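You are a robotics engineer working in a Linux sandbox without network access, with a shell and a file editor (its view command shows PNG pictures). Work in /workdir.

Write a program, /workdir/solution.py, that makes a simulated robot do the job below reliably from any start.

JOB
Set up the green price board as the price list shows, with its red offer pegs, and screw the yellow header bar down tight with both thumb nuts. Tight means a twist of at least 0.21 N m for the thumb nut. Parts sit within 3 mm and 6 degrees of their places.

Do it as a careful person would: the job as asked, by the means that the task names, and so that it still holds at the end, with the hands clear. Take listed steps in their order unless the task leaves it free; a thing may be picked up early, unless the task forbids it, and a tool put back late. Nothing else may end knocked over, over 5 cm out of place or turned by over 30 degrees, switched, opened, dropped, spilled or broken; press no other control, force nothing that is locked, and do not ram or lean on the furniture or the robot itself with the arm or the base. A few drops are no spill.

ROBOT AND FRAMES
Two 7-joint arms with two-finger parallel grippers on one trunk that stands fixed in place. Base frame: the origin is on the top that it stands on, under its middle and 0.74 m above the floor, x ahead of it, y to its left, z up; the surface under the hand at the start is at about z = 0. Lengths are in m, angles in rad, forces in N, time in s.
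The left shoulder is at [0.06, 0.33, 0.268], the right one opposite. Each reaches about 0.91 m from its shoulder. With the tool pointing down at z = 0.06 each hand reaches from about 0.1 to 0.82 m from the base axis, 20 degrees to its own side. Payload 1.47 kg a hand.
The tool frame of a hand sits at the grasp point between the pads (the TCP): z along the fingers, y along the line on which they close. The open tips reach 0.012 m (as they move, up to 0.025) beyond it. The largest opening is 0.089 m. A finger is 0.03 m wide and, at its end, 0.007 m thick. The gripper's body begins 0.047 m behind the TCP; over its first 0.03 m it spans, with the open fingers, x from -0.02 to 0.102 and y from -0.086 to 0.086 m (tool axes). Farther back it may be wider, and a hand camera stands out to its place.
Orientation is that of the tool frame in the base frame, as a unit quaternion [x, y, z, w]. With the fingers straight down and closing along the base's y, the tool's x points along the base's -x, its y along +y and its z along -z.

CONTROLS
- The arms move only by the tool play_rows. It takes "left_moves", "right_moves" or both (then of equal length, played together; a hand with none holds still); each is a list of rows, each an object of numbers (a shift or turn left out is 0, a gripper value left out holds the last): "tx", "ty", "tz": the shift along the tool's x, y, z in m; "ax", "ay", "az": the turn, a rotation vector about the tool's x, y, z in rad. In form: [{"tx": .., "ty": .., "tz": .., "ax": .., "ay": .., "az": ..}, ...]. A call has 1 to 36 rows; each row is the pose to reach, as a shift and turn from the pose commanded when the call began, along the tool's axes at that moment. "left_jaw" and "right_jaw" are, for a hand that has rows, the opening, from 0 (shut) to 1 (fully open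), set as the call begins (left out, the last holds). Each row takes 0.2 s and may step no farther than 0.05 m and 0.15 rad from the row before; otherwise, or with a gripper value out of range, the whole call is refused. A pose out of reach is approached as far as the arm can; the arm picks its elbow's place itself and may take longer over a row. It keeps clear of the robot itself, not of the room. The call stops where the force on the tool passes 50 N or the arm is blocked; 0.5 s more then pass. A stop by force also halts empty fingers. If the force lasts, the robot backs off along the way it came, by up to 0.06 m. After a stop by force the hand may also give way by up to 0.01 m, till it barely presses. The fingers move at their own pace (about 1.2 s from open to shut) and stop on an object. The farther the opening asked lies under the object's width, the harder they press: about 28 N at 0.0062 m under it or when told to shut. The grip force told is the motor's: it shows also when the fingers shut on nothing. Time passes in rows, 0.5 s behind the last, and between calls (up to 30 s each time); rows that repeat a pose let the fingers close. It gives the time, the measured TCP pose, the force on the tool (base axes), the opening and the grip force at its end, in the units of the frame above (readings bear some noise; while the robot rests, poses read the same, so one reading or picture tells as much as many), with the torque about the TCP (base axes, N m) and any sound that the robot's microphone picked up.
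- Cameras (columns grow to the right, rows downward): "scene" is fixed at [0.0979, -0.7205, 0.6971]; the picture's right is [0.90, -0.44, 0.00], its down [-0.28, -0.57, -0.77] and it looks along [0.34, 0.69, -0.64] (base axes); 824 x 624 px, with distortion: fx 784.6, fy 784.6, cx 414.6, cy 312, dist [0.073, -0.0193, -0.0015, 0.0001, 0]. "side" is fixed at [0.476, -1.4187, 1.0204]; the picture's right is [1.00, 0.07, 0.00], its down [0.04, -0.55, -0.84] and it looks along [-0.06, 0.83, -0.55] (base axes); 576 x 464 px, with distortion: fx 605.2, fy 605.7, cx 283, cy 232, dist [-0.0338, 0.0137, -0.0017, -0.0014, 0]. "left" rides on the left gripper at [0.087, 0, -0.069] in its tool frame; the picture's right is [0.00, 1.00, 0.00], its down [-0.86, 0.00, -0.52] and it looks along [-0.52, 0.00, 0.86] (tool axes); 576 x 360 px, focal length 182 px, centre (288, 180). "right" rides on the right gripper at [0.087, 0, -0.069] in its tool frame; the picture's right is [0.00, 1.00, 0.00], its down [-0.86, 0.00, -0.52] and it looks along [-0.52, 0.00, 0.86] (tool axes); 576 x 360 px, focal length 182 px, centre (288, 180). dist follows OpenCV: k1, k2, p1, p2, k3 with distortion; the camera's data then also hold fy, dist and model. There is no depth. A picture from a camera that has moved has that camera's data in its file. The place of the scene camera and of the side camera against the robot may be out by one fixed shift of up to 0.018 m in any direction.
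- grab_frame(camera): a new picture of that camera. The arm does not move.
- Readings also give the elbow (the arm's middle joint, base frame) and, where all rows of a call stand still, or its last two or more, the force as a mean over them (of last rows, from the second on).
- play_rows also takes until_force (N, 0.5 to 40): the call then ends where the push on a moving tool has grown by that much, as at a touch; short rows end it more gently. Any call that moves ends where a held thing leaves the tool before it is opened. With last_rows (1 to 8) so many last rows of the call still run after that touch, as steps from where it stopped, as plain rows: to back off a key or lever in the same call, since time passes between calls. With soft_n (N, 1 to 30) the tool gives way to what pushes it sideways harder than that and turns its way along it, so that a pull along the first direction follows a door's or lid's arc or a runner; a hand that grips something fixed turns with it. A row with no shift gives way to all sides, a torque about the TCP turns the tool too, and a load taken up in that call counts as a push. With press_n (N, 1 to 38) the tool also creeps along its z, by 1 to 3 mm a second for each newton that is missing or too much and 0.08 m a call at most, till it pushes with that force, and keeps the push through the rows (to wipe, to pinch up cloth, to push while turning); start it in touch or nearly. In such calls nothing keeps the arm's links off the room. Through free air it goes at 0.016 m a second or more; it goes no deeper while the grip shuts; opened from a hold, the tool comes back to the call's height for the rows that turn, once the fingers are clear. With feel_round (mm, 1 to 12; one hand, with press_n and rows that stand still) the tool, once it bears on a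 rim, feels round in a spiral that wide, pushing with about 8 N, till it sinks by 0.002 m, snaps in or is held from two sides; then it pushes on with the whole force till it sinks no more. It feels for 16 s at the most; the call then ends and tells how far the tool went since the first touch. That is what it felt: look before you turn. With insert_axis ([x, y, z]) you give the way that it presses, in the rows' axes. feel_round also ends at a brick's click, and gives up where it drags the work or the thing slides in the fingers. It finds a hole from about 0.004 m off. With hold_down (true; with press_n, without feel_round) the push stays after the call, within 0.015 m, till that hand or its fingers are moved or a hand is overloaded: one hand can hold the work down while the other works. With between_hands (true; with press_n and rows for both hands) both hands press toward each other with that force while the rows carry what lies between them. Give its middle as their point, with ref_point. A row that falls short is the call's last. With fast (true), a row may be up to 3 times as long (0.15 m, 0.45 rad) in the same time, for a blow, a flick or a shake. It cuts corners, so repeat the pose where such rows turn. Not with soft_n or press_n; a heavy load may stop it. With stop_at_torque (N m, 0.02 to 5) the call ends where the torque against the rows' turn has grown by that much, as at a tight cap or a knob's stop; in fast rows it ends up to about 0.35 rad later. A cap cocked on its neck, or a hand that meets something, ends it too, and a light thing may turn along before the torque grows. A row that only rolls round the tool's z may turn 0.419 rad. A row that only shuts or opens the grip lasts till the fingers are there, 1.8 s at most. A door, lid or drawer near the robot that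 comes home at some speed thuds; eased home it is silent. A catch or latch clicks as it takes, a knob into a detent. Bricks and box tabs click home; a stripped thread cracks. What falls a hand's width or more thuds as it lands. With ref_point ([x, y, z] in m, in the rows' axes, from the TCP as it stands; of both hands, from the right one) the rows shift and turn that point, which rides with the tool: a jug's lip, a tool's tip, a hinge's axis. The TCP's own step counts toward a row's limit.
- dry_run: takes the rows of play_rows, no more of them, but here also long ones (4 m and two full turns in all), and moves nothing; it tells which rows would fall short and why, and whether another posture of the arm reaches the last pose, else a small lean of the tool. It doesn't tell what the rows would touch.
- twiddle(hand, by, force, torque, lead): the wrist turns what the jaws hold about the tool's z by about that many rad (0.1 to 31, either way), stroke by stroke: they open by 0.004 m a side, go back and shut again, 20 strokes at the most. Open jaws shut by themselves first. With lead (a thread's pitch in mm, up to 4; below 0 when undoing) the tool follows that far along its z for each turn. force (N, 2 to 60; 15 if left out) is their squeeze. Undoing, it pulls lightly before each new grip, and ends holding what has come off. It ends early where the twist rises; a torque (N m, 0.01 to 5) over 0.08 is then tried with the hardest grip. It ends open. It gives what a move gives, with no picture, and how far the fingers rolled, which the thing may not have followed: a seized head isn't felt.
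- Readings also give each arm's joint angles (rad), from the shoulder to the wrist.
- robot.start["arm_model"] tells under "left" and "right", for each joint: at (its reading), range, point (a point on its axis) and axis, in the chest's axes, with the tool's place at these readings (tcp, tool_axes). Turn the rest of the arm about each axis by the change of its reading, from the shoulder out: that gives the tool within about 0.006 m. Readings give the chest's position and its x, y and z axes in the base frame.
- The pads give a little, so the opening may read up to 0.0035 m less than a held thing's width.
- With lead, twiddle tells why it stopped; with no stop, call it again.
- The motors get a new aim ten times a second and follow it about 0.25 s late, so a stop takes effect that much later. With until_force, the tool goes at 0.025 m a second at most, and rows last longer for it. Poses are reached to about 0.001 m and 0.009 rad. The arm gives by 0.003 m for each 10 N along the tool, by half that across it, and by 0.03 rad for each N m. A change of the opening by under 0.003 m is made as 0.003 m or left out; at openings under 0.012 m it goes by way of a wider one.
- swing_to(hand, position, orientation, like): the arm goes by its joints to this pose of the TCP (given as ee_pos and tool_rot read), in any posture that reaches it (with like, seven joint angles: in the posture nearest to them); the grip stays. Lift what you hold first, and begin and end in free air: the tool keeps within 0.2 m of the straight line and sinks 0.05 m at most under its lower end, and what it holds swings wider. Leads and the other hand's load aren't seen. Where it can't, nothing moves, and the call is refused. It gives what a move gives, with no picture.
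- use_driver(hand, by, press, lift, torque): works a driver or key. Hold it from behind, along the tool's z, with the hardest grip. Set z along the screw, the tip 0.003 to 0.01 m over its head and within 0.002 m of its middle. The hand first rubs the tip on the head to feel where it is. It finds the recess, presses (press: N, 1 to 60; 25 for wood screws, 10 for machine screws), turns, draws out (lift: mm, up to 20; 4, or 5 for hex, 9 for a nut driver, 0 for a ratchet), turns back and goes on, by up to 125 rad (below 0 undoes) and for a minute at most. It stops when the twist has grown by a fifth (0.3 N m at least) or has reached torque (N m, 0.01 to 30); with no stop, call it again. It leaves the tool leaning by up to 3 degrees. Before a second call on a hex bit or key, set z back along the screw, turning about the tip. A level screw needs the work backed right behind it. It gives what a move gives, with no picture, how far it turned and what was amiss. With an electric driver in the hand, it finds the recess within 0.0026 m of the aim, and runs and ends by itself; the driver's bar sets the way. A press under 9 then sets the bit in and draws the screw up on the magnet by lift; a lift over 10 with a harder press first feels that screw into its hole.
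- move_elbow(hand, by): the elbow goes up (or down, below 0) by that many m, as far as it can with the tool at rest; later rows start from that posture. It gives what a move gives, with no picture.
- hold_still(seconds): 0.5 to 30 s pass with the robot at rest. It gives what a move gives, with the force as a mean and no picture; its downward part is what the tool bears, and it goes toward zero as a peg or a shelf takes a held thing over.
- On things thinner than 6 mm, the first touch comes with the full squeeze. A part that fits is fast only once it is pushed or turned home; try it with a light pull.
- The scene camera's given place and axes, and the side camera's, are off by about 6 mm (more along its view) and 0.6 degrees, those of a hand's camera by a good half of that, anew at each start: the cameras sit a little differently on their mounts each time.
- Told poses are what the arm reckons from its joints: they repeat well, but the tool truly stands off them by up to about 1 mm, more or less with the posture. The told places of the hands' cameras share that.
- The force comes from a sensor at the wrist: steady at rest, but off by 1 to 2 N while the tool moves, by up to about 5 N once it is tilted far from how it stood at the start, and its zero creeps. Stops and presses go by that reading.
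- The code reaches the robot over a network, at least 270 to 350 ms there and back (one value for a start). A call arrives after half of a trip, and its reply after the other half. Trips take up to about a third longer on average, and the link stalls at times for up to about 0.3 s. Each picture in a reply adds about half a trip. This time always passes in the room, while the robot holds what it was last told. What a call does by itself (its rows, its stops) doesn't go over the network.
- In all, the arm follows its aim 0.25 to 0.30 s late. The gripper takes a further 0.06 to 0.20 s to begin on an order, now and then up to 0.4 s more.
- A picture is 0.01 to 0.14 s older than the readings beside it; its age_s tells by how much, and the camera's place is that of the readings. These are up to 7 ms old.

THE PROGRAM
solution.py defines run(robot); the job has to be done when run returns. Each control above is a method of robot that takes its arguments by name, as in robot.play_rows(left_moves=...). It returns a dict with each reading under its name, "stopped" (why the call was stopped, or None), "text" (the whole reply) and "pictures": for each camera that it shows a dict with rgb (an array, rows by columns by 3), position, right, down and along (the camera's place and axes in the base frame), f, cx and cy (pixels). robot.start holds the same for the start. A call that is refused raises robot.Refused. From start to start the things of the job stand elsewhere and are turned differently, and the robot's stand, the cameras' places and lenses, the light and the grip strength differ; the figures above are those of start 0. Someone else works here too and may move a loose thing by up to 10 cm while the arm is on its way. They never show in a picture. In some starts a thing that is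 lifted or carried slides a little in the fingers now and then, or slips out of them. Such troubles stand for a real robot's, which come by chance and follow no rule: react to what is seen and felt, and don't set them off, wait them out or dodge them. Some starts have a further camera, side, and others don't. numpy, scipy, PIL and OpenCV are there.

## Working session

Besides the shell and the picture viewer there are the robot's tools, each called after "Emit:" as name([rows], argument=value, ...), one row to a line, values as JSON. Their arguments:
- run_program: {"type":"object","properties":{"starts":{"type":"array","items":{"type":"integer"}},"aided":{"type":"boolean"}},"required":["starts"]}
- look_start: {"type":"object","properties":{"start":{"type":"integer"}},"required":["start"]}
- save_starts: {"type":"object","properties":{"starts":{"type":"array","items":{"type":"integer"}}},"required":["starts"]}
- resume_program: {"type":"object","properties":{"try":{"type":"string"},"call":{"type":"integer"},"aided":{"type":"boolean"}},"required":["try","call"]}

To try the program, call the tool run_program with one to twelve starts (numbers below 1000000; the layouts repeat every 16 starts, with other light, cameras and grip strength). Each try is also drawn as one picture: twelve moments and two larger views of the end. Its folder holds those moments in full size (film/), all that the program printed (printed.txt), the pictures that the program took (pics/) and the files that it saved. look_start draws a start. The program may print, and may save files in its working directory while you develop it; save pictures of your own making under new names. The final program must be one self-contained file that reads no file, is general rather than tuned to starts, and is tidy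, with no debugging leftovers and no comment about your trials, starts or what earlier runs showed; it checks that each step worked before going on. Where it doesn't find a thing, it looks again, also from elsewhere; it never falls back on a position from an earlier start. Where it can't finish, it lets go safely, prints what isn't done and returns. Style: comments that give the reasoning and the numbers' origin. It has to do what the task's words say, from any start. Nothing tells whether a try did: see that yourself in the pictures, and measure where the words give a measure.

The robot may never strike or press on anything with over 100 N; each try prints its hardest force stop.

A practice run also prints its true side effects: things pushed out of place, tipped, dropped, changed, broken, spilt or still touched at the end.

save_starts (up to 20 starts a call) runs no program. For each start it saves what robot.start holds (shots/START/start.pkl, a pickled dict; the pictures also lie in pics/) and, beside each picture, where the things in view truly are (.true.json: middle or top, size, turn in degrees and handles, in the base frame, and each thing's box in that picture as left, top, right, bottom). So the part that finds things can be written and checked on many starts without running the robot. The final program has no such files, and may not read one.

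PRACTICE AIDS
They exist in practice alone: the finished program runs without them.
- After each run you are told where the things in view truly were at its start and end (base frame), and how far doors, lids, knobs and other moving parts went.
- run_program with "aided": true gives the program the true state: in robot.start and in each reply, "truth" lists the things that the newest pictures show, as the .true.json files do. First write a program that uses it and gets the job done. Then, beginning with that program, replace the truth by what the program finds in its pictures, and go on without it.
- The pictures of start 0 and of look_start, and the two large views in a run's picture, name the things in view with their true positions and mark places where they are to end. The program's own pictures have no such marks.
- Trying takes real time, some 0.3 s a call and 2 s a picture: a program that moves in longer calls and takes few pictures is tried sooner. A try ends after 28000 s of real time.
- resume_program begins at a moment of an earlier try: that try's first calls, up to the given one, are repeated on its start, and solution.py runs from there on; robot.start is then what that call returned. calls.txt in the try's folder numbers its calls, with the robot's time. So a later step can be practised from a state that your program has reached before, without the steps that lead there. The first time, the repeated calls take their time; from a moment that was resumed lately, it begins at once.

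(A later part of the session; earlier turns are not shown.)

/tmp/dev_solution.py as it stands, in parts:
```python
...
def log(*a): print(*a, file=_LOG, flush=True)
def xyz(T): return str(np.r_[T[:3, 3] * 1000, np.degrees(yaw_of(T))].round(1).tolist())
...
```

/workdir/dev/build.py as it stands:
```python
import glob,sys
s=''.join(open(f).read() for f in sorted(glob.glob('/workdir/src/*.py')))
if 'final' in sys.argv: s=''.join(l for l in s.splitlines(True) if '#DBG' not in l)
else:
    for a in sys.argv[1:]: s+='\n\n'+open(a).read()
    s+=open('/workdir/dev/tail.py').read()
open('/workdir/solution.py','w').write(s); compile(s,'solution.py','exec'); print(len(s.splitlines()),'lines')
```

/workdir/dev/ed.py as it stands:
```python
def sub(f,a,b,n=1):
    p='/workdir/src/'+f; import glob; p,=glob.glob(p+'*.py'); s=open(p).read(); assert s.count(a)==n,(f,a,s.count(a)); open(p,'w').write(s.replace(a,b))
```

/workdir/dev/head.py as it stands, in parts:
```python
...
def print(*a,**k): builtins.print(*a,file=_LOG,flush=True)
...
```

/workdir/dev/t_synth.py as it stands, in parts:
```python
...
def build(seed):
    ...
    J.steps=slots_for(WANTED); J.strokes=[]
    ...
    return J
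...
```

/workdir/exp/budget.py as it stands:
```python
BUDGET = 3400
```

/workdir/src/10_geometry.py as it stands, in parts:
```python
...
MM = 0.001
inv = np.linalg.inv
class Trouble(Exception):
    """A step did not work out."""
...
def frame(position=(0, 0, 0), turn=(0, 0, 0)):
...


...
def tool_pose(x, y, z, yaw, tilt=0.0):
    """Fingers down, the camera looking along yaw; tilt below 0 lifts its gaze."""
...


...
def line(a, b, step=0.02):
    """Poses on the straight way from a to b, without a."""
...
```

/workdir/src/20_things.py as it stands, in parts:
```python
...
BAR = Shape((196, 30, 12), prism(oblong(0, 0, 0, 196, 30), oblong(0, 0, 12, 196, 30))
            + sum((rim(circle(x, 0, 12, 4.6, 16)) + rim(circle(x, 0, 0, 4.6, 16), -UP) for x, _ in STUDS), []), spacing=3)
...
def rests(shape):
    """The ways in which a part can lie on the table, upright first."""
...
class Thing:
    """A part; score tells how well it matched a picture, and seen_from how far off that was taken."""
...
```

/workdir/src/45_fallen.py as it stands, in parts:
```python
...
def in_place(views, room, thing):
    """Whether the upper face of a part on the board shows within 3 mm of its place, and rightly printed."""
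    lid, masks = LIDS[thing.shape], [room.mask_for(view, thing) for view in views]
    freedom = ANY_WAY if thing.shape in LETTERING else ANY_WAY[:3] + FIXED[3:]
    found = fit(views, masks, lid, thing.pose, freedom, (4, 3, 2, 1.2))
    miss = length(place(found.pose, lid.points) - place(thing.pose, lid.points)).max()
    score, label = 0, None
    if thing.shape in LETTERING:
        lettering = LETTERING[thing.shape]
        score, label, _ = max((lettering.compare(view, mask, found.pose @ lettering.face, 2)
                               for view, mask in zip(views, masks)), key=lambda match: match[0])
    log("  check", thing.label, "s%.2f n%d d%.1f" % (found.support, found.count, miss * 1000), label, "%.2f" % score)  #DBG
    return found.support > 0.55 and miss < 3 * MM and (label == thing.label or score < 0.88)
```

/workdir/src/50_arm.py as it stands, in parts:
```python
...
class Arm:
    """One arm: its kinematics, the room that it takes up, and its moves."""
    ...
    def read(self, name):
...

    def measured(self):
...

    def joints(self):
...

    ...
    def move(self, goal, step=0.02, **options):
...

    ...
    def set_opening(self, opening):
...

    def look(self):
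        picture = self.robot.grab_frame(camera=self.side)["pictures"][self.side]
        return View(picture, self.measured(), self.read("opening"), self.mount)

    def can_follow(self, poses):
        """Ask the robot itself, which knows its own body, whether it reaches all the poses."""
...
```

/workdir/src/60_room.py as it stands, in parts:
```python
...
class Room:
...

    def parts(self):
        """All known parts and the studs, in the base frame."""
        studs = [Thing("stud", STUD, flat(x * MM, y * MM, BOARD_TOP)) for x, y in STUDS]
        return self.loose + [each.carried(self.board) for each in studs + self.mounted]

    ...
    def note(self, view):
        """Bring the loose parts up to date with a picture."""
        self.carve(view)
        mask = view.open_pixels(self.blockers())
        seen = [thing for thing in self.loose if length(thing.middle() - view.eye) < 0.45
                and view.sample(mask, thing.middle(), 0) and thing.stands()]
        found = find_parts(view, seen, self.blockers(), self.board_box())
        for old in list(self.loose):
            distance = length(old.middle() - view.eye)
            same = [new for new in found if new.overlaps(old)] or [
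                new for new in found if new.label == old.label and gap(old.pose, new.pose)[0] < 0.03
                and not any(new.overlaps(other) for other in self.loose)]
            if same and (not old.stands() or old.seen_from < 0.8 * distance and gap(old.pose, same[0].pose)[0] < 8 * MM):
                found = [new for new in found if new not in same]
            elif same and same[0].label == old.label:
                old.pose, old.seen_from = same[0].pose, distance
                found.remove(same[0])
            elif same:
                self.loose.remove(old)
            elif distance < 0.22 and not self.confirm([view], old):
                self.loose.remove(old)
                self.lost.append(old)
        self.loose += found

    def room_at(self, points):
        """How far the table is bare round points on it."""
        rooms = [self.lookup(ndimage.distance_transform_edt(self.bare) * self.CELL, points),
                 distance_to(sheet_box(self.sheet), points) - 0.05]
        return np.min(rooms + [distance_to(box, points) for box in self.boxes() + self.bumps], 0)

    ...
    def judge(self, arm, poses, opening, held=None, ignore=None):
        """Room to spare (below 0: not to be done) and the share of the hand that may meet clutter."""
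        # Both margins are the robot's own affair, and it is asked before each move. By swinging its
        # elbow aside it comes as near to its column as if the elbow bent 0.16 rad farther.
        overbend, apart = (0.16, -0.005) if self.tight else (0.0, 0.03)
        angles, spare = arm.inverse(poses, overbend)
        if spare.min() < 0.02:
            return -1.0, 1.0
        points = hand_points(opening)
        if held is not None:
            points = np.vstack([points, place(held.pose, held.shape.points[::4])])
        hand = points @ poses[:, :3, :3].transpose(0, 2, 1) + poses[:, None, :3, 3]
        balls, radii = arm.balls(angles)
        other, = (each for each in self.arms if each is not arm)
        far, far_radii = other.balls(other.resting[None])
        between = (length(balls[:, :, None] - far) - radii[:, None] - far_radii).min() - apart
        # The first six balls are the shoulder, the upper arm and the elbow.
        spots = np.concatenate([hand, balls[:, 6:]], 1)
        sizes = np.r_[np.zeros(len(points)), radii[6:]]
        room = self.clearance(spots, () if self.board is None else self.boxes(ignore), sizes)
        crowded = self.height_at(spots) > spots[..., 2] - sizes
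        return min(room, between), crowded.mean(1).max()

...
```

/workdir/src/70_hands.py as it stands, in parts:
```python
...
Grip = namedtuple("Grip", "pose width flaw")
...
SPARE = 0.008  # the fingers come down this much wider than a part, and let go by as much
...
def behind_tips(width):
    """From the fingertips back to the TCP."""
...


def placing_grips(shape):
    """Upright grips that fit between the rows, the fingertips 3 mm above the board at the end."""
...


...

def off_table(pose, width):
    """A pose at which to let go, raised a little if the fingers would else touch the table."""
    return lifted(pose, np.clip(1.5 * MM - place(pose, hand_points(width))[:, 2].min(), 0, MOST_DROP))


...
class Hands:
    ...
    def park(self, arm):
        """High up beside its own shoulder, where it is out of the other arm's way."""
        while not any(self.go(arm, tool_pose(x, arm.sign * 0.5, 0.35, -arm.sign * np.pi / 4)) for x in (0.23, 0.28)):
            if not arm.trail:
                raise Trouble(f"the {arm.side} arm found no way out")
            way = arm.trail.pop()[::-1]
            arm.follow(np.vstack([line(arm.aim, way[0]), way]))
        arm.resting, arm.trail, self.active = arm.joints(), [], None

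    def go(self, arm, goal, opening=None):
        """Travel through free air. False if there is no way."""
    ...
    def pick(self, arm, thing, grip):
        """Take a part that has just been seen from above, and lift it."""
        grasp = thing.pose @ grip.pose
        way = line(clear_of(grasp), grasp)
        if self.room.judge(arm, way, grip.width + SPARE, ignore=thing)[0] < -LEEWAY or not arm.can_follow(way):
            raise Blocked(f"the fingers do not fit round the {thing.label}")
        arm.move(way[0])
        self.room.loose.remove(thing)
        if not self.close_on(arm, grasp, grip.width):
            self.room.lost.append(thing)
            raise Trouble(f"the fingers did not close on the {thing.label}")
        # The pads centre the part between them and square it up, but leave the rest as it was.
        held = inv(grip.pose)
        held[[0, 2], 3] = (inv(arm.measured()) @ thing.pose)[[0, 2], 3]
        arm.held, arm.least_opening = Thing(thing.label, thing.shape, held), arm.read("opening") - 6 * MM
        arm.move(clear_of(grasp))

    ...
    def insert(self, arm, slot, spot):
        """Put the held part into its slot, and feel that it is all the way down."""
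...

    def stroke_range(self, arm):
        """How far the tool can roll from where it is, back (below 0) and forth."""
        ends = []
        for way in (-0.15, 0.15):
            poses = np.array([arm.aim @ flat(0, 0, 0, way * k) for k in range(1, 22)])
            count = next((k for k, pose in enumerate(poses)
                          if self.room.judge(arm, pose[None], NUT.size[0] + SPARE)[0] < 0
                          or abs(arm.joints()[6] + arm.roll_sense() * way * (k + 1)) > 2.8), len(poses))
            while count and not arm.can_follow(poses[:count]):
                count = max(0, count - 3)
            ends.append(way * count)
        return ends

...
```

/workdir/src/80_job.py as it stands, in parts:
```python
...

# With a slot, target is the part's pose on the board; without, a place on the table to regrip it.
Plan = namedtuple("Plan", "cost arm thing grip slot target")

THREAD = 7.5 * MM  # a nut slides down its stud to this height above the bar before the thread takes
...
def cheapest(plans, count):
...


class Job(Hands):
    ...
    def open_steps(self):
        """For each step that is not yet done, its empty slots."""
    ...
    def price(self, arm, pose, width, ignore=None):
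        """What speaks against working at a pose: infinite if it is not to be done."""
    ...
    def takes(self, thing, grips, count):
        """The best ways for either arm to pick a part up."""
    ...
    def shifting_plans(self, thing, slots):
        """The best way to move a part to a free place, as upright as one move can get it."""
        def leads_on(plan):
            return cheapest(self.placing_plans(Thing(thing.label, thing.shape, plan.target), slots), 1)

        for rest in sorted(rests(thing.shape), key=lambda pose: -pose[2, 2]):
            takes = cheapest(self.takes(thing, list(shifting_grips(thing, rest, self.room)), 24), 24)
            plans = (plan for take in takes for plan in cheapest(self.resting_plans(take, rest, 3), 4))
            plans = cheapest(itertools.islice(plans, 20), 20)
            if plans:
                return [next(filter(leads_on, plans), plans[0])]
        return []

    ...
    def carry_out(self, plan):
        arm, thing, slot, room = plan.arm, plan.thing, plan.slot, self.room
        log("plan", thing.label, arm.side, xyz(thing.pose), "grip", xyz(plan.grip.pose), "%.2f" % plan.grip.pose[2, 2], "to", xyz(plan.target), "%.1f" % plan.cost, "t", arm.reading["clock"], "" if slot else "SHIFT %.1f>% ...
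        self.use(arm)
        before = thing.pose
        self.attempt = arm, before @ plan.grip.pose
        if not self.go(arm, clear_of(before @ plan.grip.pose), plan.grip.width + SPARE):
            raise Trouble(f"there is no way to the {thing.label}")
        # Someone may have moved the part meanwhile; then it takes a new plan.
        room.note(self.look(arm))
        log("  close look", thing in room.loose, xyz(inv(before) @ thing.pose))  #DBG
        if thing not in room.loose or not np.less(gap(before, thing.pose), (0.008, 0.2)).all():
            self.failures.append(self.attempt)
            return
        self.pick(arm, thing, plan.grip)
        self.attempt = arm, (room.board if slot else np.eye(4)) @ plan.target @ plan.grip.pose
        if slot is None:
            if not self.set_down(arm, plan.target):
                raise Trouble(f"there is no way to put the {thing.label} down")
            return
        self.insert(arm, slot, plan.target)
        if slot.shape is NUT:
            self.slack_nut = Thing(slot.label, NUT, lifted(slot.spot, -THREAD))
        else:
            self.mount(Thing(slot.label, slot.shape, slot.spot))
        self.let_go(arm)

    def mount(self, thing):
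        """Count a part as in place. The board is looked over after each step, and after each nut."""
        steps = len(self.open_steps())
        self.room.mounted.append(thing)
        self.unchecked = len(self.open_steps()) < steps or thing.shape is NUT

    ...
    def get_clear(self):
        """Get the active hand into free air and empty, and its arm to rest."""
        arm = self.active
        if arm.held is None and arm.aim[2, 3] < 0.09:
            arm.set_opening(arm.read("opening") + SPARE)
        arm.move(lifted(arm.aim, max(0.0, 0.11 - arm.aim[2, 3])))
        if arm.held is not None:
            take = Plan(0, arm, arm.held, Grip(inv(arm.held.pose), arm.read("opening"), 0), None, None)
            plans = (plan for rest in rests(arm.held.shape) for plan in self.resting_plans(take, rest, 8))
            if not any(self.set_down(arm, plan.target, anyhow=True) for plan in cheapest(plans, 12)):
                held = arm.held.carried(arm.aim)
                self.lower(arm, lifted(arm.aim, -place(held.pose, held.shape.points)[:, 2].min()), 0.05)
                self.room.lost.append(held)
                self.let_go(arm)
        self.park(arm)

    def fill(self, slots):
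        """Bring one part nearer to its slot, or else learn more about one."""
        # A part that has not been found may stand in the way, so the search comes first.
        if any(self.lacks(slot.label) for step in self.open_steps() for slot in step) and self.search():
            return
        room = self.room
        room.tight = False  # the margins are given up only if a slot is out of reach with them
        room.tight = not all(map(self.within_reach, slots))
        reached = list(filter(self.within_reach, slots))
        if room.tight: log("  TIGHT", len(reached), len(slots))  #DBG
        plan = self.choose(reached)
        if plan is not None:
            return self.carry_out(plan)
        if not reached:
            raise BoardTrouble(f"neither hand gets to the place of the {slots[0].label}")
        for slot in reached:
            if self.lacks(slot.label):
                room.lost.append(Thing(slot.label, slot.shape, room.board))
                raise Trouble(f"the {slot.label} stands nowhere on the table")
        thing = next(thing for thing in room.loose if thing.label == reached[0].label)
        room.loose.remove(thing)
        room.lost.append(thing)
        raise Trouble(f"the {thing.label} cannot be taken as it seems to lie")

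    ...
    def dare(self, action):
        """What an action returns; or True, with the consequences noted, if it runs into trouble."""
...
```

Emit:
run_program(starts=[11,9])

```text
start 11: the program ran to its end; ended at 1809 s after 841 calls; force stops 0; side effects: none; picture: runs/033_start11/film.png
truly, at the start (base frame, m): price board middle [0.314, 0.12, 0.023], turned 79.0 degrees; pine name block middle [0.271, -0.075, 0.016], turned -102.0 degrees; number one block middle [0.336, 0.349, 0.016], turned -97.0 degrees; number two block middle [0.153, 0.368, 0.016], turned -109.0 degrees; number zero block middle [0.406, 0.288, 0.016], turned -96.0 degrees; offer peg middle [0.11, -0.189, 0.012], turned -165.0 degrees; softener name block middle [0.352, -0.098, 0.016], turned -95.0 degrees; number one block middle [0.303, 0.277, 0.016], turned -101.0 degrees; number seven block middle [0.181, 0.285, 0.016], turned -82.0 degrees; number five block middle [0.395, 0.34, 0.016], turned -105.0 degrees; drink mix name block middle [0.187, -0.064, 0.016], turned -112.0 degrees; number three block middle [0.232, 0.413, 0.016], turned -128.0 degrees; number four block middle [0.354, 0.287, 0.016], turned -86.0 degrees; number nine block middle [0.247, 0.269, 0.016], turned -99.0 degrees; offer peg middle [0.497, -0.109, 0.012], turned 136.0 degrees; header bar middle [0.549, -0.181, 0.006], turned -176.0 degrees
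truly, at the end (base frame, m): price board middle [0.279, 0.121, 0.023], turned 77.0 degrees; pine name block middle [0.244, 0.065, 0.027], turned 77.0 degrees; number one block middle [0.306, 0.103, 0.027], turned 76.0 degrees; number two block middle [0.262, 0.145, 0.027], turned 77.0 degrees; number zero block middle [0.269, 0.175, 0.027], turned 78.0 degrees; offer peg middle [0.378, 0.184, 0.023], turned -103.0 degrees; softener name block middle [0.295, 0.054, 0.027], turned 77.0 degrees; number one block middle [0.255, 0.114, 0.027], turned 76.0 degrees; number seven block middle [0.312, 0.133, 0.027], turned 77.0 degrees; number five block middle [0.32, 0.163, 0.027], turned 77.0 degrees; drink mix name block middle [0.345, 0.043, 0.027], turned 77.0 degrees; number three block middle [0.356, 0.091, 0.027], turned 77.0 degrees; number four block middle [0.363, 0.121, 0.027], turned 77.0 degrees; number nine block middle [0.37, 0.151, 0.027], turned 78.0 degrees; offer peg middle [0.276, 0.207, 0.023], turned -58.0 degrees; header bar middle [0.194, 0.141, 0.024], turned 77.0 degrees
The board is set up and both nuts are tight.

start 9: the program ran to its end; ended at 3979 s after 1765 calls; force stops 0; side effects: none; picture: runs/033_start9/film.png
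truly, at the start (base frame, m): price board middle [0.286, 0.13, 0.023], turned -79.0 degrees; pine name block middle [0.323, -0.064, 0.016], turned -80.0 degrees; number one block middle [0.482, 0.22, 0.016], turned -95.0 degrees; number two block middle [0.194, 0.417, 0.016], turned -104.0 degrees; number zero block middle [0.48, 0.292, 0.016], turned -85.0 degrees; offer peg middle [0.377, -0.167, 0.012], turned -85.0 degrees; softener name block middle [0.379, -0.062, 0.016], turned -84.0 degrees; number one block middle [0.321, 0.278, 0.016], turned -85.0 degrees; number seven block middle [0.255, 0.289, 0.016], turned -124.0 degrees; number five block middle [0.489, 0.386, 0.016], turned -54.0 degrees; drink mix name block middle [0.218, -0.047, 0.016], turned -89.0 degrees; number three block middle [0.349, 0.426, 0.016], turned -88.0 degrees; number four block middle [0.411, 0.304, 0.016], turned -83.0 degrees; number nine block middle [0.17, 0.284, 0.016], turned -111.0 degrees; offer peg middle [0.453, 0.125, 0.012], turned -65.0 degrees; header bar middle [0.501, 0.068, 0.006], turned 91.0 degrees
truly, at the end (base frame, m): price board middle [0.269, 0.143, 0.023], turned -79.0 degrees; pine name block middle [0.279, 0.207, 0.027], turned -80.0 degrees; number one block middle [0.237, 0.149, 0.027], turned -79.0 degrees; number two block middle [0.294, 0.128, 0.027], turned -79.0 degrees; number zero block middle [0.3, 0.097, 0.027], turned -79.0 degrees; offer peg middle [0.305, 0.065, 0.023], turned -105.0 degrees; softener name block middle [0.228, 0.198, 0.027], turned -80.0 degrees; number one block middle [0.288, 0.158, 0.027], turned -81.0 degrees; number seven block middle [0.242, 0.118, 0.027], turned -81.0 degrees; number five block middle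 [0.248, 0.087, 0.027], turned -79.0 degrees; drink mix name block middle [0.177, 0.189, 0.027], turned -79.0 degrees; number three block middle [0.186, 0.14, 0.027], turned -80.0 degrees; number four block middle [0.191, 0.109, 0.027], turned -79.0 degrees; number nine block middle [0.197, 0.078, 0.027], turned -79.0 degrees; offer peg middle [0.204, 0.046, 0.023], turned -144.0 degrees; header bar middle [0.333, 0.011, 0.015], turned 173.0 degrees
Trouble: the fingers did not close on the drink mix.
Trouble: the bar slipped out of the fingers.
Trouble: the bar slipped out of the fingers.
Trouble: the bar slipped out of the fingers.
Trouble: the bar slipped out of the fingers.
Trouble: the bar cannot be taken as it seems to lie.
OVER BUDGET
```

```bash
cd /workdir; python dev/build.py exp/budget.py; for s in 11 9; do echo == $s; grep -n -A4 "TIGHT" runs/033_start$s/log.txt | grep -v "crowded\|in hand\|^--" | cut -c1-170 | tail -40;  grep -n "TROUBLE\|drag\|hunt\|UNMOUNT\|real\|tight \|no route\|dry run\|strokes\|Error" runs/033_start$s/log.txt | cut -c1-200; done
```

```text
2167 lines
== 11
181:  TIGHT 2 2
182-plan nut left [275.2, -179.8, 0.0, -0.0] grip [0.0, 0.0, 29.9, 120.0] -1.00 to [-80.0, 87.0, 37.5, -120.0] 1.3 t 1216.1 
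183-#78  close look True [0.2, -1.0, 0.0, -0.0]
184-  grip 0.0272 [-0.2, -0.0, -0.1, 0.1]
185-#79  board [-1.5, -1.1, 0.0, -0.1] 0.93 149 ['0.97']
218:  TIGHT 1 1
219-plan nut right [122.8, -118.5, -0.0, -0.0] grip [0.0, 0.0, 29.9, -120.0] -1.00 to [80.0, 87.0, 37.5, -60.0] 7.1 t 309.6 
220-#87  close look True [-1.0, -0.3, 0.0, 0.0]
221-  grip 0.0275 [-0.2, -0.0, 0.1, -0.1]
222-#88  board [-0.1, -0.8, -0.0, 0.3] 0.98 154 ['0.97']
6:drag force [4.7, 0.8, 0.3]
9:dragged [281.0, 118.5, -0.0, 78.8]
10:  no route left [230.2, 500.0, 349.9, -45.0] [160.0, -80.0, 200.0, 150.3]
190:  strokes -2.6999999999999997 2.6999999999999997
200:  tight 0.3 [0.17, 0.21, 0.18, 0.2, 0.28, 0.25, 0.21, 0.18, 0.17, 0.14, 0.11, 0.04, 0.08, 0.15, 0.24, 0.32] [176.3, 63.2, 60.3, -134.8]
227:  strokes -2.4 2.85
236:  not tight 0.3 [0.03, 0.03, 0.03, 0.01, 0.03, 0.01, 0.02, 0.02, 0.02, 0.03, 0.01, 0.01, 0.01, 0.0, 0.02, 0.01, -0.02, 0.0, 0.02, 0.03, -0.01, 0.01, -0.02, 0.02, 0.03, -0.02, 0.03, 0.03, 0.02, 0.0
239:  tight 0.3 [0.1, 0.17, 0.2, 0.22, 0.22, 0.31] [212.0, 218.7, 59.9, 21.7]
258:real 1439 cpu 172
== 9
14:  TIGHT 12 12
15-plan 1 right [320.4, 277.2, 0.0, -84.4] grip [0.0, 0.0, 35.0, -0.0] -1.00 to [-12.0, 22.0, 11.0, -0.0] 2.0 t 260.8 
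16-#25  close look True [0.7, -0.9, -0.0, -0.5]
17-  grip 0.0299 [0.1, 0.0, -0.2, 0.2]
18-#26  board [-0.2, 0.1, 0.0, 0.0] 0.94 523 ['0.97']
21:  TIGHT 11 11
22-plan 7 right [253.9, 287.5, 0.0, -124.5] grip [0.0, 0.0, 35.0, -0.0] -1.00 to [19.0, -30.0, 11.0, -0.0] 2.2 t 292.5 
23-#27  close look True [-0.7, 1.1, -0.0, -0.6]
24-  grip 0.0299 [0.1, 0.0, 0.2, 0.0]
25-#28  board [0.3, -0.4, 0.0, 0.1] 0.94 451 ['0.98']
28:  TIGHT 10 10
29-plan 4 left [411.4, 302.5, 0.0, -83.6] grip [0.0, 0.0, 35.0, 180.0] -1.00 to [19.0, -82.0, 11.0, -0.0] 3.2 t 203.9 
30-#29  close look True [-1.4, -1.2, 0.0, 0.5]
31-  grip 0.0299 [-0.1, -0.7, 0.1, 0.3]
32-#30  board [-0.4, 0.5, 0.0, -0.0] 0.96 414 ['0.97']
35:  TIGHT 9 9
36-plan pine left [322.4, -65.6, 0.0, -80.5] grip [0.0, 0.0, 35.0, 180.0] -1.00 to [-62.0, 22.0, 11.0, -0.0] 6.7 t 372.7 
37-#31  close look True [-1.6, -0.1, 0.0, 0.0]
38-  grip 0.0299 [0.1, 0.3, -0.3, 0.2]
39-#32  board [-0.3, 0.1, -0.0, -0.0] 1.00 288 ['1.00']
42:  TIGHT 8 8
43-plan 3 left [349.7, 425.6, -0.0, -87.7] grip [0.0, 0.0, 35.0, 180.0] -1.00 to [-12.0, -82.0, 11.0, -0.0] 9.6 t 404.3 
44-#33  close look True [-0.7, -0.3, 0.0, -0.5]
45-  grip 0.0299 [0.0, -0.3, -0.3, -0.1]
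46-#34  board [-0.4, 0.6, 0.0, -0.0] 1.00 316 ['1.00']
51:  TIGHT 7 7
52-plan drink mix right [215.5, -46.5, 0.0, -88.9] grip [0.0, 0.0, 35.0, -0.0] -1.00 to [-62.0, -82.0, 11.0, -0.0] 10.6 t 334.5 
53-#35  close look True [1.4, 1.4, -0.0, -0.1]
54-  grip 0.0 [-0.7, 0.3, 0.3, -0.1]
55-TROUBLE Trouble the fingers did not close on the drink mix [216.6, -47.2, 100.2, -88.9]
57:  TIGHT 7 7
58-plan drink mix right [140.8, -58.5, 0.0, -95.6] grip [0.0, 0.0, 35.0, -0.0] -1.00 to [-62.0, -82.0, 11.0, -0.0] 2.7 t 488.6 
59-#41  close look True [1.4, -0.7, 0.0, 0.2]
60-  grip 0.0299 [-0.4, -0.0, -0.0, -0.1]
7:drag force [2.8, -3.1, -0.4]
8:#19#20#21  dry run right hand would fall short: row 3, 4, 5, 6, 7, 8, 9 (row 3: the arm would meet the other arm; short by 0.004 m and 0.035 rad; another posture of the arm reaches the last pose)
9:  dry run right hand would fall short: row 2, 3, 4, 5, 6, 7, 8, 9, 10, 11 (row 2: the arm would meet the other arm; short by 0.004 m and 0.052 rad; another posture of the arm reaches the last pose)
10:  dry run right hand would fall short: row 5, 6, 7, 8, 9, 10, 11, 12 (row 5: the arm would meet the other arm; short by 0.011 m and 0.122 rad; another posture of the arm reaches the last pose)
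11:  dry run right hand would fall short: row 9, 10, 11, 12 (row 9: the arm would meet the other arm; short by 0.022 m and 0.122 rad; another posture of the arm reaches the last pose)
13:dragged [267.7, 141.8, 0.0, -79.6]
55:TROUBLE Trouble the fingers did not close on the drink mix [216.6, -47.2, 100.2, -88.9]
56:#36#37#38#39#40hunt drink mix [217.  -47.8   0. ] 5 0.91 [140.5, -58.6, 0.0, -95.6] [-0.  0.  1.] True
164:TROUBLE Slipped the bar slipped out of the fingers [376.1, 6.6, 95.5, 155.8]
165:#74#75#76#77#78hunt bar [377.5   9.3   0. ] 5 0.93 [387.8, -10.3, 22.6, -28.8] [ 0.1  0.1 -1. ] True
242:TROUBLE Slipped the bar slipped out of the fingers [327.7, 2.1, 92.1, -179.7]
243:#98#99#100#101#102#103hunt bar [331.6   2.1   0. ] 6 0.93 [331.6, -1.0, 12.8, 0.6] [-0. -0. -1.] True
252:TROUBLE Slipped the bar slipped out of the fingers [328.8, -70.4, 91.9, 179.9]
253:#106#107#108#109#110#111hunt bar [332.8 -70.4   0. ] 6 0.85 [333.6, -64.4, 12.6, -10.1] [ 0. -0. -1.] True
518:TROUBLE Slipped the bar slipped out of the fingers [328.8, 2.2, 92.5, 179.8]
520:#179#180#181#182#183hunt bar [332.5   2.2   0. ] 6 0.92 [332.3, 5.4, 15.9, 90.7] [-0.  1.  0.] True
521:TROUBLE Trouble the bar cannot be taken as it seems to lie [377.4, -75.8, 170.0, 29.8]
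523:real 3402 cpu 1137
```

```bash
cd /workdir; sed -n 156,175p runs/033_start9/log.txt | cut -c1-190; grep -c "plan bar" runs/033_start9/log.txt; grep -h -A1 "TROUBLE Slipped the bar" runs/0[23]*/log.txt | cut -c1-150 | head -30; python dev/v.py 033_start9 73 74 75 76 small; ls view | head -3; cat dev/v.py
```

```text
  check peg s0.86 n127 d0.4 None 0.00
  check peg s0.83 n119 d0.5 None 0.00
plan bar left [500.3, 66.8, 0.0, 90.8] grip [-0.0, 3.0, 30.6, -0.0] -0.99 to [332.0, 2.0, 0.0, 180.0] 18.1 t 1033.4 SHIFT 1.0>1.0
  crowded 2 9
#73  close look True [0.5, -0.3, -0.0, 0.0]
  grip 0.0308 [-0.3, -0.0, 0.3, -0.3]
  crowded 4 12
  stopped stopped in row 5 (left hand): the held thing left the tool; the commanded pose is now the measured one
TROUBLE Slipped the bar slipped out of the fingers [376.1, 6.6, 95.5, 155.8]
#74#75#76#77#78hunt bar [377.5   9.3   0. ] 5 0.93 [387.8, -10.3, 22.6, -28.8] [ 0.1  0.1 -1. ] True
plan bar left [387.8, -10.3, 22.6, -28.8] grip [-0.0, 0.0, -14.8, 180.0] 1.00 to [200.0, -22.0, 12.0, -0.0] 42.0 t 1101.9 SHIFT -1.0>-1.0
#79  close look True [0.3, -0.9, -0.1, -0.2]
  grip 0.0299 [0.3, 0.2, 0.0, -0.0]
  set down [0.4, -0.2, -1.3, 0.1]
plan bar left [200.0, -22.0, 12.0, -0.0] grip [4.0, -0.0, -14.8, 180.0] 1.00 to [284.0, -82.0, 12.0, -0.0] 43.3 t 1151.5 SHIFT -1.0>-1.0
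#80  close look True [-0.6, -0.9, -0.0, 0.2]
  grip 0.0299 [-0.1, 0.2, 0.1, 0.1]
  set down [0.1, 0.2, -0.1, -0.3]
plan bar left [284.0, -82.0, 12.0, -0.0] grip [4.0, -0.0, -14.8, 180.0] 1.00 to [332.0, 2.0, 12.0, -0.0] 43.2 t 1180.2 SHIFT -1.0>-1.0
#81  close look True [-0.5, -0.4, -0.0, -0.3]
88
TROUBLE Slipped the bar slipped out of the fingers [600.7, -294.6, 92.2, -177.0]
#77#78#79hunt bar [ 601.3 -294.6    0. ] 3 0.93 [600.8, -297.4, 0.0, -176.4] [-0.  0.  1.]
--
TROUBLE Slipped the bar slipped out of the fingers [376.1, 6.6, 95.5, 155.8]
#74#75#76#77#78hunt bar [377.5   9.3   0. ] 5 0.93 [387.8, -10.3, 22.6, -28.8] [ 0.1  0.1 -1. ] True
--
TROUBLE Slipped the bar slipped out of the fingers [327.7, 2.1, 92.1, -179.7]
#98#99#100#101#102#103hunt bar [331.6   2.1   0. ] 6 0.93 [331.6, -1.0, 12.8, 0.6] [-0. -0. -1.] True
--
TROUBLE Slipped the bar slipped out of the fingers [328.8, -70.4, 91.9, 179.9]
#106#107#108#109#110#111hunt bar [332.8 -70.4   0. ] 6 0.85 [333.6, -64.4, 12.6, -10.1] [ 0. -0. -1.] True
--
TROUBLE Slipped the bar slipped out of the fingers [328.8, 2.2, 92.5, 179.8]
#178  crowded 1 4
017_start0a.png
017_start0b.png
017_start10a.png
import sys; sys.path.insert(0,"/workdir/dev")
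from lib import *
run=sys.argv[1]; ims=[]; o=[a for a in sys.argv[2:] if a[0].isalpha()]
for k in [int(a) for a in sys.argv[2:] if not a[0].isalpha()]:
    v=pic(run,k); p=v.p; it=[]
    if 'raw' not in o:
        if p['held']: it.append((shape_of(p['held'][0]),v.tool@p['held'][1]))
        if p['board'] is not None: it.append((BOARD,p['board']))
        it+=[(shape_of(l),T,l) for l,T in p['loose']]
    im=draw(v,it,3 if 'zoom' in o else 1 if 'small' in o else 1.5,mask='mask' in o)
    if 'zoom' in o: im=im[300:840,560:1170]
    im=np.ascontiguousarray(im); cv2.putText(im,str(k),(4,16),0,.6,(0,255,255),2); ims.append(im)
contact(ims,'/workdir/view/a.png',min(len(ims),3 if 'zoom' in o or 'small' in o else 2))
```

View /workdir/view/a.png

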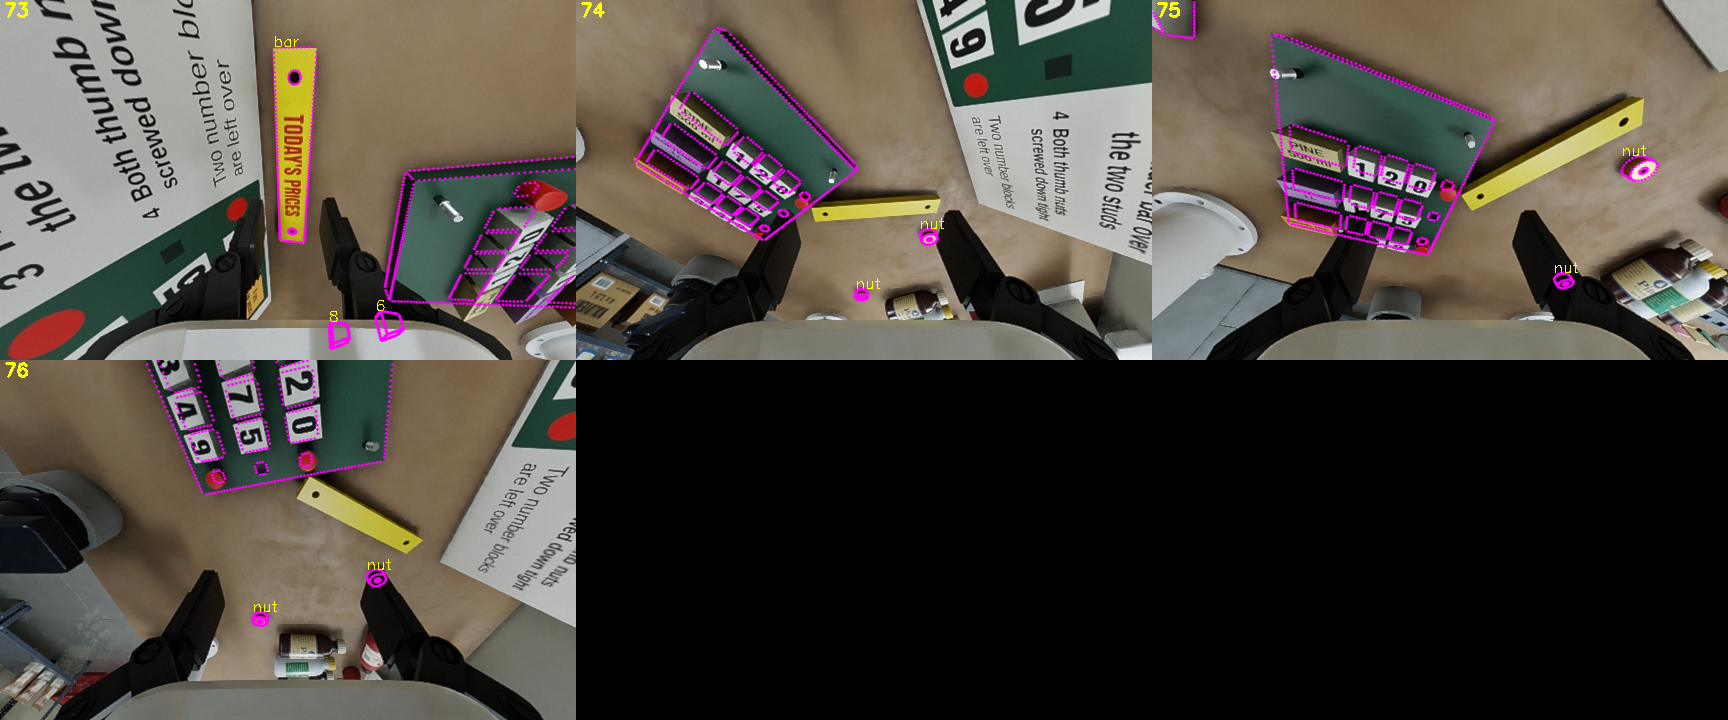

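```bash
cd /workdir; cat runs/02[79]*/log.txt runs/03*/log.txt | grep "  check" | grep -v "None" | awk '{k=$2; s=$NF; if (s<0.8) print}' | head -20; python - <<'EOF'
import sys; sys.path.insert(0,'/workdir/dev')
from ed import sub
sub('70','''def off_table(pose, width):''','''def passing_grips(bar):
    """Grips on a bar that is not face up, from the side that is on top; they leave its middle free."""
    for quarter, along, yaw in itertools.product((1, 2, 3), (-0.055, 0.055, -0.08, 0.08), (0, np.pi)):
        side, width = frame(BAR.middle, (quarter * np.pi / 2, 0, 0)), BAR.size[1 + quarter % 2]
        if (bar.pose @ side)[2, 2] > 0.7:
            yield Grip(side @ tool_pose(along, 0, -2.5 * MM, yaw) @ behind_tips(width), width, 30 * abs(along))


def off_table(pose, width):''')
sub('70','''    def stroke_range(self, arm):''','''    def pass_on(self, giver, taker, pose, grip):
        """Hold a part out at a pose in the air, for the other hand to take. False if there is no way there."""
        if not self.go(giver, pose @ inv(giver.held.pose)):
            return False
        giver.resting = giver.joints()
        grasp, back = giver.measured() @ giver.held.pose @ grip.pose, frame((0, 0, -0.08))
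        taken = (self.go(taker, grasp @ back, grip.width + 3 * SPARE) and taker.can_follow(line(taker.aim, grasp))
                 and taker.move(grasp, until_force=6) and abs(taker.set_opening(0) - grip.width) < 3.5 * MM)
        log("  passed", taken, taker.read("opening"), taker.read("force"), taker.read("ft_torque"))  #DBG
        if taken:
            taker.take_up(Thing(giver.held.label, giver.held.shape, inv(grip.pose)))
            giver.held, taker.resting = None, taker.joints()
        empty, self.active = (giver, taker) if taken else (taker, giver)
        empty.set_opening(empty.read("opening") + 2 * SPARE)
        empty.move(empty.aim @ back)
        self.park(empty)
        if not taken:
            raise Trouble(f"the {taker.side} hand could not take over")
        return True

    def stroke_range(self, arm):''')
sub('70','''        arm.resting, arm.trail, self.active = arm.joints(), [], None
''','''        arm.resting, arm.trail = arm.joints(), []
        if arm is self.active:
            self.active = None
''')
sub('70','''        arm.held, arm.least_opening = Thing(thing.label, thing.shape, held), arm.read("opening") - 6 * MM
''','''        arm.take_up(Thing(thing.label, thing.shape, held))
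''')
sub('50','''    def look(self):''','''    def take_up(self, thing):
        """Note that the shut fingers hold a part, whose pose is given in the tool's frame."""
        self.held, self.least_opening = thing, self.read("opening") - 6 * MM

    def look(self):''')
sub('60','''        other, = (each for each in self.arms if each is not arm)
''','''        other = self.other(arm)
''')
sub('60','''    def parts(self):''','''    def other(self, arm):
        return self.arms[arm is self.arms[0]]

    def parts(self):''')
sub('80','''# With a slot, target is the part's pose on the board; without, a place on the table to regrip it.
''','''# With a slot, target is the part's pose on the board; without, a place on the table to regrip it.
# With neither, the part is to be turned over by way of the other hand.
''')
sub('80','''        for rest in sorted(rests(thing.shape), key=lambda pose: -pose[2, 2]):
''','''        if thing.shape is BAR and (plans := cheapest(self.takes(thing, list(passing_grips(thing)), 1), 1)):
            return plans
        for rest in sorted(rests(thing.shape), key=lambda pose: -pose[2, 2]):
''')
sub('80','''        self.attempt = arm, (room.board if slot else np.eye(4))''','''        if plan.target is None:
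            return self.turn_over(arm)
        self.attempt = arm, (room.board if slot else np.eye(4))''')
sub('80','''"to", xyz(plan.target), "%.1f" % plan.cost, "t", arm.reading["clock"], "" if slot else "SHIFT %.1f>%.1f" % (thing.pose[2, 2], plan.target[2, 2]))''','''"to", plan.target is not None and xyz(plan.target), "%.1f" % plan.cost, "t", arm.reading["clock"], "" if slot else "SHIFT %.1f>%.1f" % (thing.pose[2, 2], 9 if plan.target is None else plan.target[2, 2]))''')
sub('80','''    def mount(self, thing):''','''    def turn_over(self, giver):
        """The bar is too long to be turned face up in one hand, so the other takes it from its printed side."""
        taker, ways = self.room.other(giver), []
        # The hands meet between the arms, high above the board, with neither pointing upward.
        for x, turn, slant, grip in itertools.product((0.32, 0.4), Rotation.create_group("O").as_rotvec(),
                                                      (0, np.pi / 4), placing_grips(BAR)):
            pose = frame((x, 0, 0.24), (slant, 0, 0)) @ frame(turn=turn) @ frame(-BAR.middle)
            give, take = pose @ inv(giver.held.pose), pose @ grip.pose
            if all(tool[2, 2] < 0.2 and abs(tool[2, 1]) < 0.8 and arm.sign * tool[1, 2] < -0.5
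                   for arm, tool in ((giver, give), (taker, take))):
                ways.append((self.price(giver, give, grip.width) + self.price(taker, take, grip.width), pose, grip))
        log("  ways", [round(float(w[0]), 1) for w in ways])  #DBG
        for cost, pose, grip in sorted(ways, key=lambda way: way[0]):
            self.attempt = taker, pose @ grip.pose
            if cost < np.inf and self.pass_on(giver, taker, pose, grip):
                self.get_clear()
                # Whether the print is on top now has yet to be seen.
                self.room.lose([thing for thing in self.room.loose if thing.shape is BAR])
                return
        raise Trouble("the hands find no way to meet")

    def mount(self, thing):''')
sub('60','''    def room_at(self, points):''','''    def lose(self, things):
        self.loose = [thing for thing in self.loose if thing not in things]
        self.lost += things

    def room_at(self, points):''')
sub('60','''                self.loose.remove(old)
                self.lost.append(old)
''','''                self.lose([old])
''')
sub('80','''        room.loose.remove(thing)
        room.lost.append(thing)
''','''        room.lose([thing])
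''')
sub('80','''        arm = self.active
        if arm.held is None and''','''        arm = self.active
        if self.room.other(arm).trail:
            self.park(self.room.other(arm))
        if arm.held is None and''')
sub('45','''    score, label = 0, None
''','''    score, label = 1, thing.label
''')
sub('45','''miss < 3 * MM and (label == thing.label or score < 0.88)''','''miss < 3 * MM and score > 0.6 and (label == thing.label or score < 0.88)''')
EOF
cat > dev/t_flip.py <<'EOF'
import sys; sys.path.insert(0,"/workdir/dev")
from t_synth import *
import t_synth
for seed in (2,4,5):
  for q in (1,2,3):
    J=build(seed); R=J.room; logs=[]; lib.log=lambda *a:logs.append(' '.join(map(str,a)))
    J.steps=J.steps[2:3]; bar,=[t for t in R.loose if t.label=='bar']; R.loose=[t for t in R.loose if t.label in('bar','6','8','nut')]
    bar.pose=bar.pose@frame((0,0,.006 if q==2 else .015),(q*np.pi/2,0,0))@frame(-BAR.middle)
    _so=Arm.set_opening
    Arm.set_opening=lambda s,o:_so(s,o or .03); t=time.time()
    for a in J.arms: a.reading.update({a.side+'_force':0,a.side+'_ft_torque':0})
    for _ in range(8):
        if J.troubles>2 or not J.dare(J.advance): break
    Arm.set_opening=_so
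    print(seed,q,'done' if not J.open_steps() else 'FAIL','%.0fs'%(time.time()-t)); print('\n'.join('    '+l[:170] for l in logs if any(k in l for k in('plan','ways','TROU','no route'))),flush=True)
EOF
timeout 500 python dev/t_flip.py
```

```text
Traceback (most recent call last):
  File "/workdir/dev/t_flip.py", line 13, in <module>
    if J.troubles>2 or not J.dare(J.advance): break
                           ~~~~~~^^^^^^^^^^^
  File "sol", line 2168, in dare
  File "sol", line 2160, in advance
  File "sol", line 2133, in fill
  File "sol", line 2047, in carry_out
  File "sol", line 1627, in insert
ValueError: matmul: Input operand 0 does not have enough dimensions (has 0, gufunc core with signature (n?,k),(k,m?)->(n?,m?) requires 1)
```

```bash
cd /workdir; sed -i "s/_force':0,/_force':[0,0,0],/" dev/t_flip.py; timeout 500 python dev/t_flip.py
```

```text
2 1 done 2s
    plan bar left [467.35 -52.28  15.   -91.13] grip [55.   22.52  6.   28.88] 0.00 to False 4.1 t 0.0 SHIFT 0.0>9.0
      ways [inf, 2.4, inf, 2.6]
    plan bar left [332. 146.   0.  -0.] grip [  0.     0.    27.97 180.  ] -1.00 to [ 0. 87. 18. -0.] 3.6 t 0.0 
2 2 done 3s
    plan bar left [461.35 -52.17  12.    88.87] grip [ 55.    -0.   -16.27   0.  ] 1.00 to False 4.6 t 0.0 SHIFT -1.0>9.0
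      ways [7.5, 8.1, 7.5, 6.9, 7.5, 8.1, 7.5, 6.9]
    plan bar left [332. 146.   0.  -0.] grip [  0.     0.    27.97 180.  ] -1.00 to [ 0. 87. 18. -0.] 3.6 t 0.0 
Trouble: the hands find no way to meet.
Trouble: the hands find no way to meet.
Trouble: the hands find no way to meet.
2 3 FAIL 4s
    plan bar left [455.35 -52.05  15.    88.87] grip [ 55.   -22.52   6.   151.12] -0.00 to False 4.1 t 0.0 SHIFT -0.0>9.0
      ways [inf, inf, inf, inf]
    TROUBLE Trouble the hands find no way to meet [ 460.27 -107.16  102.52   88.87]
    plan bar left [455.35 -52.05  87.48  88.87] grip [ 55.   -22.52   6.   151.12] -0.00 to False 3.1 t 0.0 SHIFT -0.0>9.0
      ways [inf, inf, inf, inf]
    TROUBLE Trouble the hands find no way to meet [ 460.27 -107.16  175.     88.87]
    plan bar left [455.35 -52.05 152.48  88.87] grip [ 55.   -22.52   6.   151.12] -0.00 to False 2.8 t 0.0 SHIFT -0.0>9.0
      ways [inf, inf, inf, inf]
    TROUBLE Trouble the hands find no way to meet [ 460.27 -107.16  240.     88.87]
Trouble: the hands find no way to meet.
Trouble: the hands find no way to meet.
Trouble: the hands find no way to meet.
4 1 FAIL 4s
    plan bar right [475.82  46.32  15.    95.35] grip [80.   22.52  6.   28.88] 0.00 to False 13.4 t 0.0 SHIFT 0.0>9.0
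      ways [inf, inf, inf, inf]
    TROUBLE Trouble the hands find no way to meet [474.33 126.53 102.52 -84.65]
    plan bar right [194.   2.  15.  90.] grip [55.   22.52  6.   28.88] 0.00 to False 2.6 t 0.0 SHIFT 0.0>9.0
      ways [inf, inf, inf, inf]
    TROUBLE Trouble the hands find no way to meet [200.    57.   102.52 -90.  ]
    plan bar right [194.   2.  15.  90.] grip [55.   22.52  6.   28.88] 0.00 to False 2.6 t 0.0 SHIFT 0.0>9.0
      ways [inf, inf, inf, inf]
    TROUBLE Trouble the hands find no way to meet [200.    57.   102.52 -90.  ]
4 2 done 3s
    plan bar right [481.79  46.88  12.   -84.65] grip [ 80.    -0.   -16.27   0.  ] 1.00 to False 14.2 t 0.0 SHIFT -1.0>9.0
      ways [7.6, 6.9, 7.4, 8.1, 7.6, 6.9, 7.4, 8.1]
    plan bar right [200.   2.   0. -90.] grip [ 0.    0.   27.97 -0.  ] -1.00 to [ 0. 87. 18. -0.] 3.5 t 0.0 
4 3 done 3s
    plan bar right [487.76  47.44  15.   -84.65] grip [ 80.   -22.52   6.   151.12] -0.00 to False 13.4 t 0.0 SHIFT -0.0>9.0
      ways [inf, 2.4, inf, 8.2]
    plan bar right [200.   2.   0. -90.] grip [ 0.    0.   27.97 -0.  ] -1.00 to [ 0. 87. 18. -0.] 3.5 t 0.0 
5 1 done 3s
    plan bar left [ 408.21 -248.03   15.    -98.66] grip [-55.    22.52   6.    28.88] 0.00 to False 2.7 t 0.0 SHIFT 0.0>9.0
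      ways [inf, 2.4, inf, 2.4]
    plan bar left [224.   2.   0.  90.] grip [ 0.    0.   27.97 -0.  ] -1.00 to [ 0. 87. 18. -0.] 9.3 t 0.0 
5 2 done 4s
    plan bar left [ 402.28 -247.13   12.     81.34] grip [-55.    -0.   -16.27   0.  ] 1.00 to False 3.2 t 0.0 SHIFT -1.0>9.0
      ways [7.6, 8.2, 7.6, 7.0, 7.5, 8.2, 7.6, 6.9]
    plan bar left [224.   2.   0.  90.] grip [ 0.    0.   27.97 -0.  ] -1.00 to [ 0. 87. 18. -0.] 9.3 t 0.0 
Trouble: the hands find no way to meet.
Trouble: the hands find no way to meet.
Trouble: the hands find no way to meet.
5 3 FAIL 4s
    plan bar left [ 396.34 -246.22   15.     81.34] grip [-55.   -22.52   6.   151.12] -0.00 to False 2.7 t 0.0 SHIFT -0.0>9.0
      ways [inf, inf, inf, inf]
    TROUBLE Trouble the hands find no way to meet [ 410.56 -192.76  102.52   81.34]
    plan bar left [ 396.34 -246.22   87.48   81.34] grip [-55.   -22.52   6.   151.12] -0.00 to False 2.4 t 0.0 SHIFT -0.0>9.0
      ways [inf, inf, inf, inf]
    TROUBLE Trouble the hands find no way to meet [ 410.56 -192.76  175.     81.34]
    plan bar left [ 396.34 -246.22  152.48   81.34] grip [-55.   -22.52   6.   151.12] -0.00 to False 2.4 t 0.0 SHIFT -0.0>9.0
      ways [inf, inf, inf, inf]
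    TROUBLE Trouble the hands find no way to meet [ 410.56 -192.76  240.     81.34]
```

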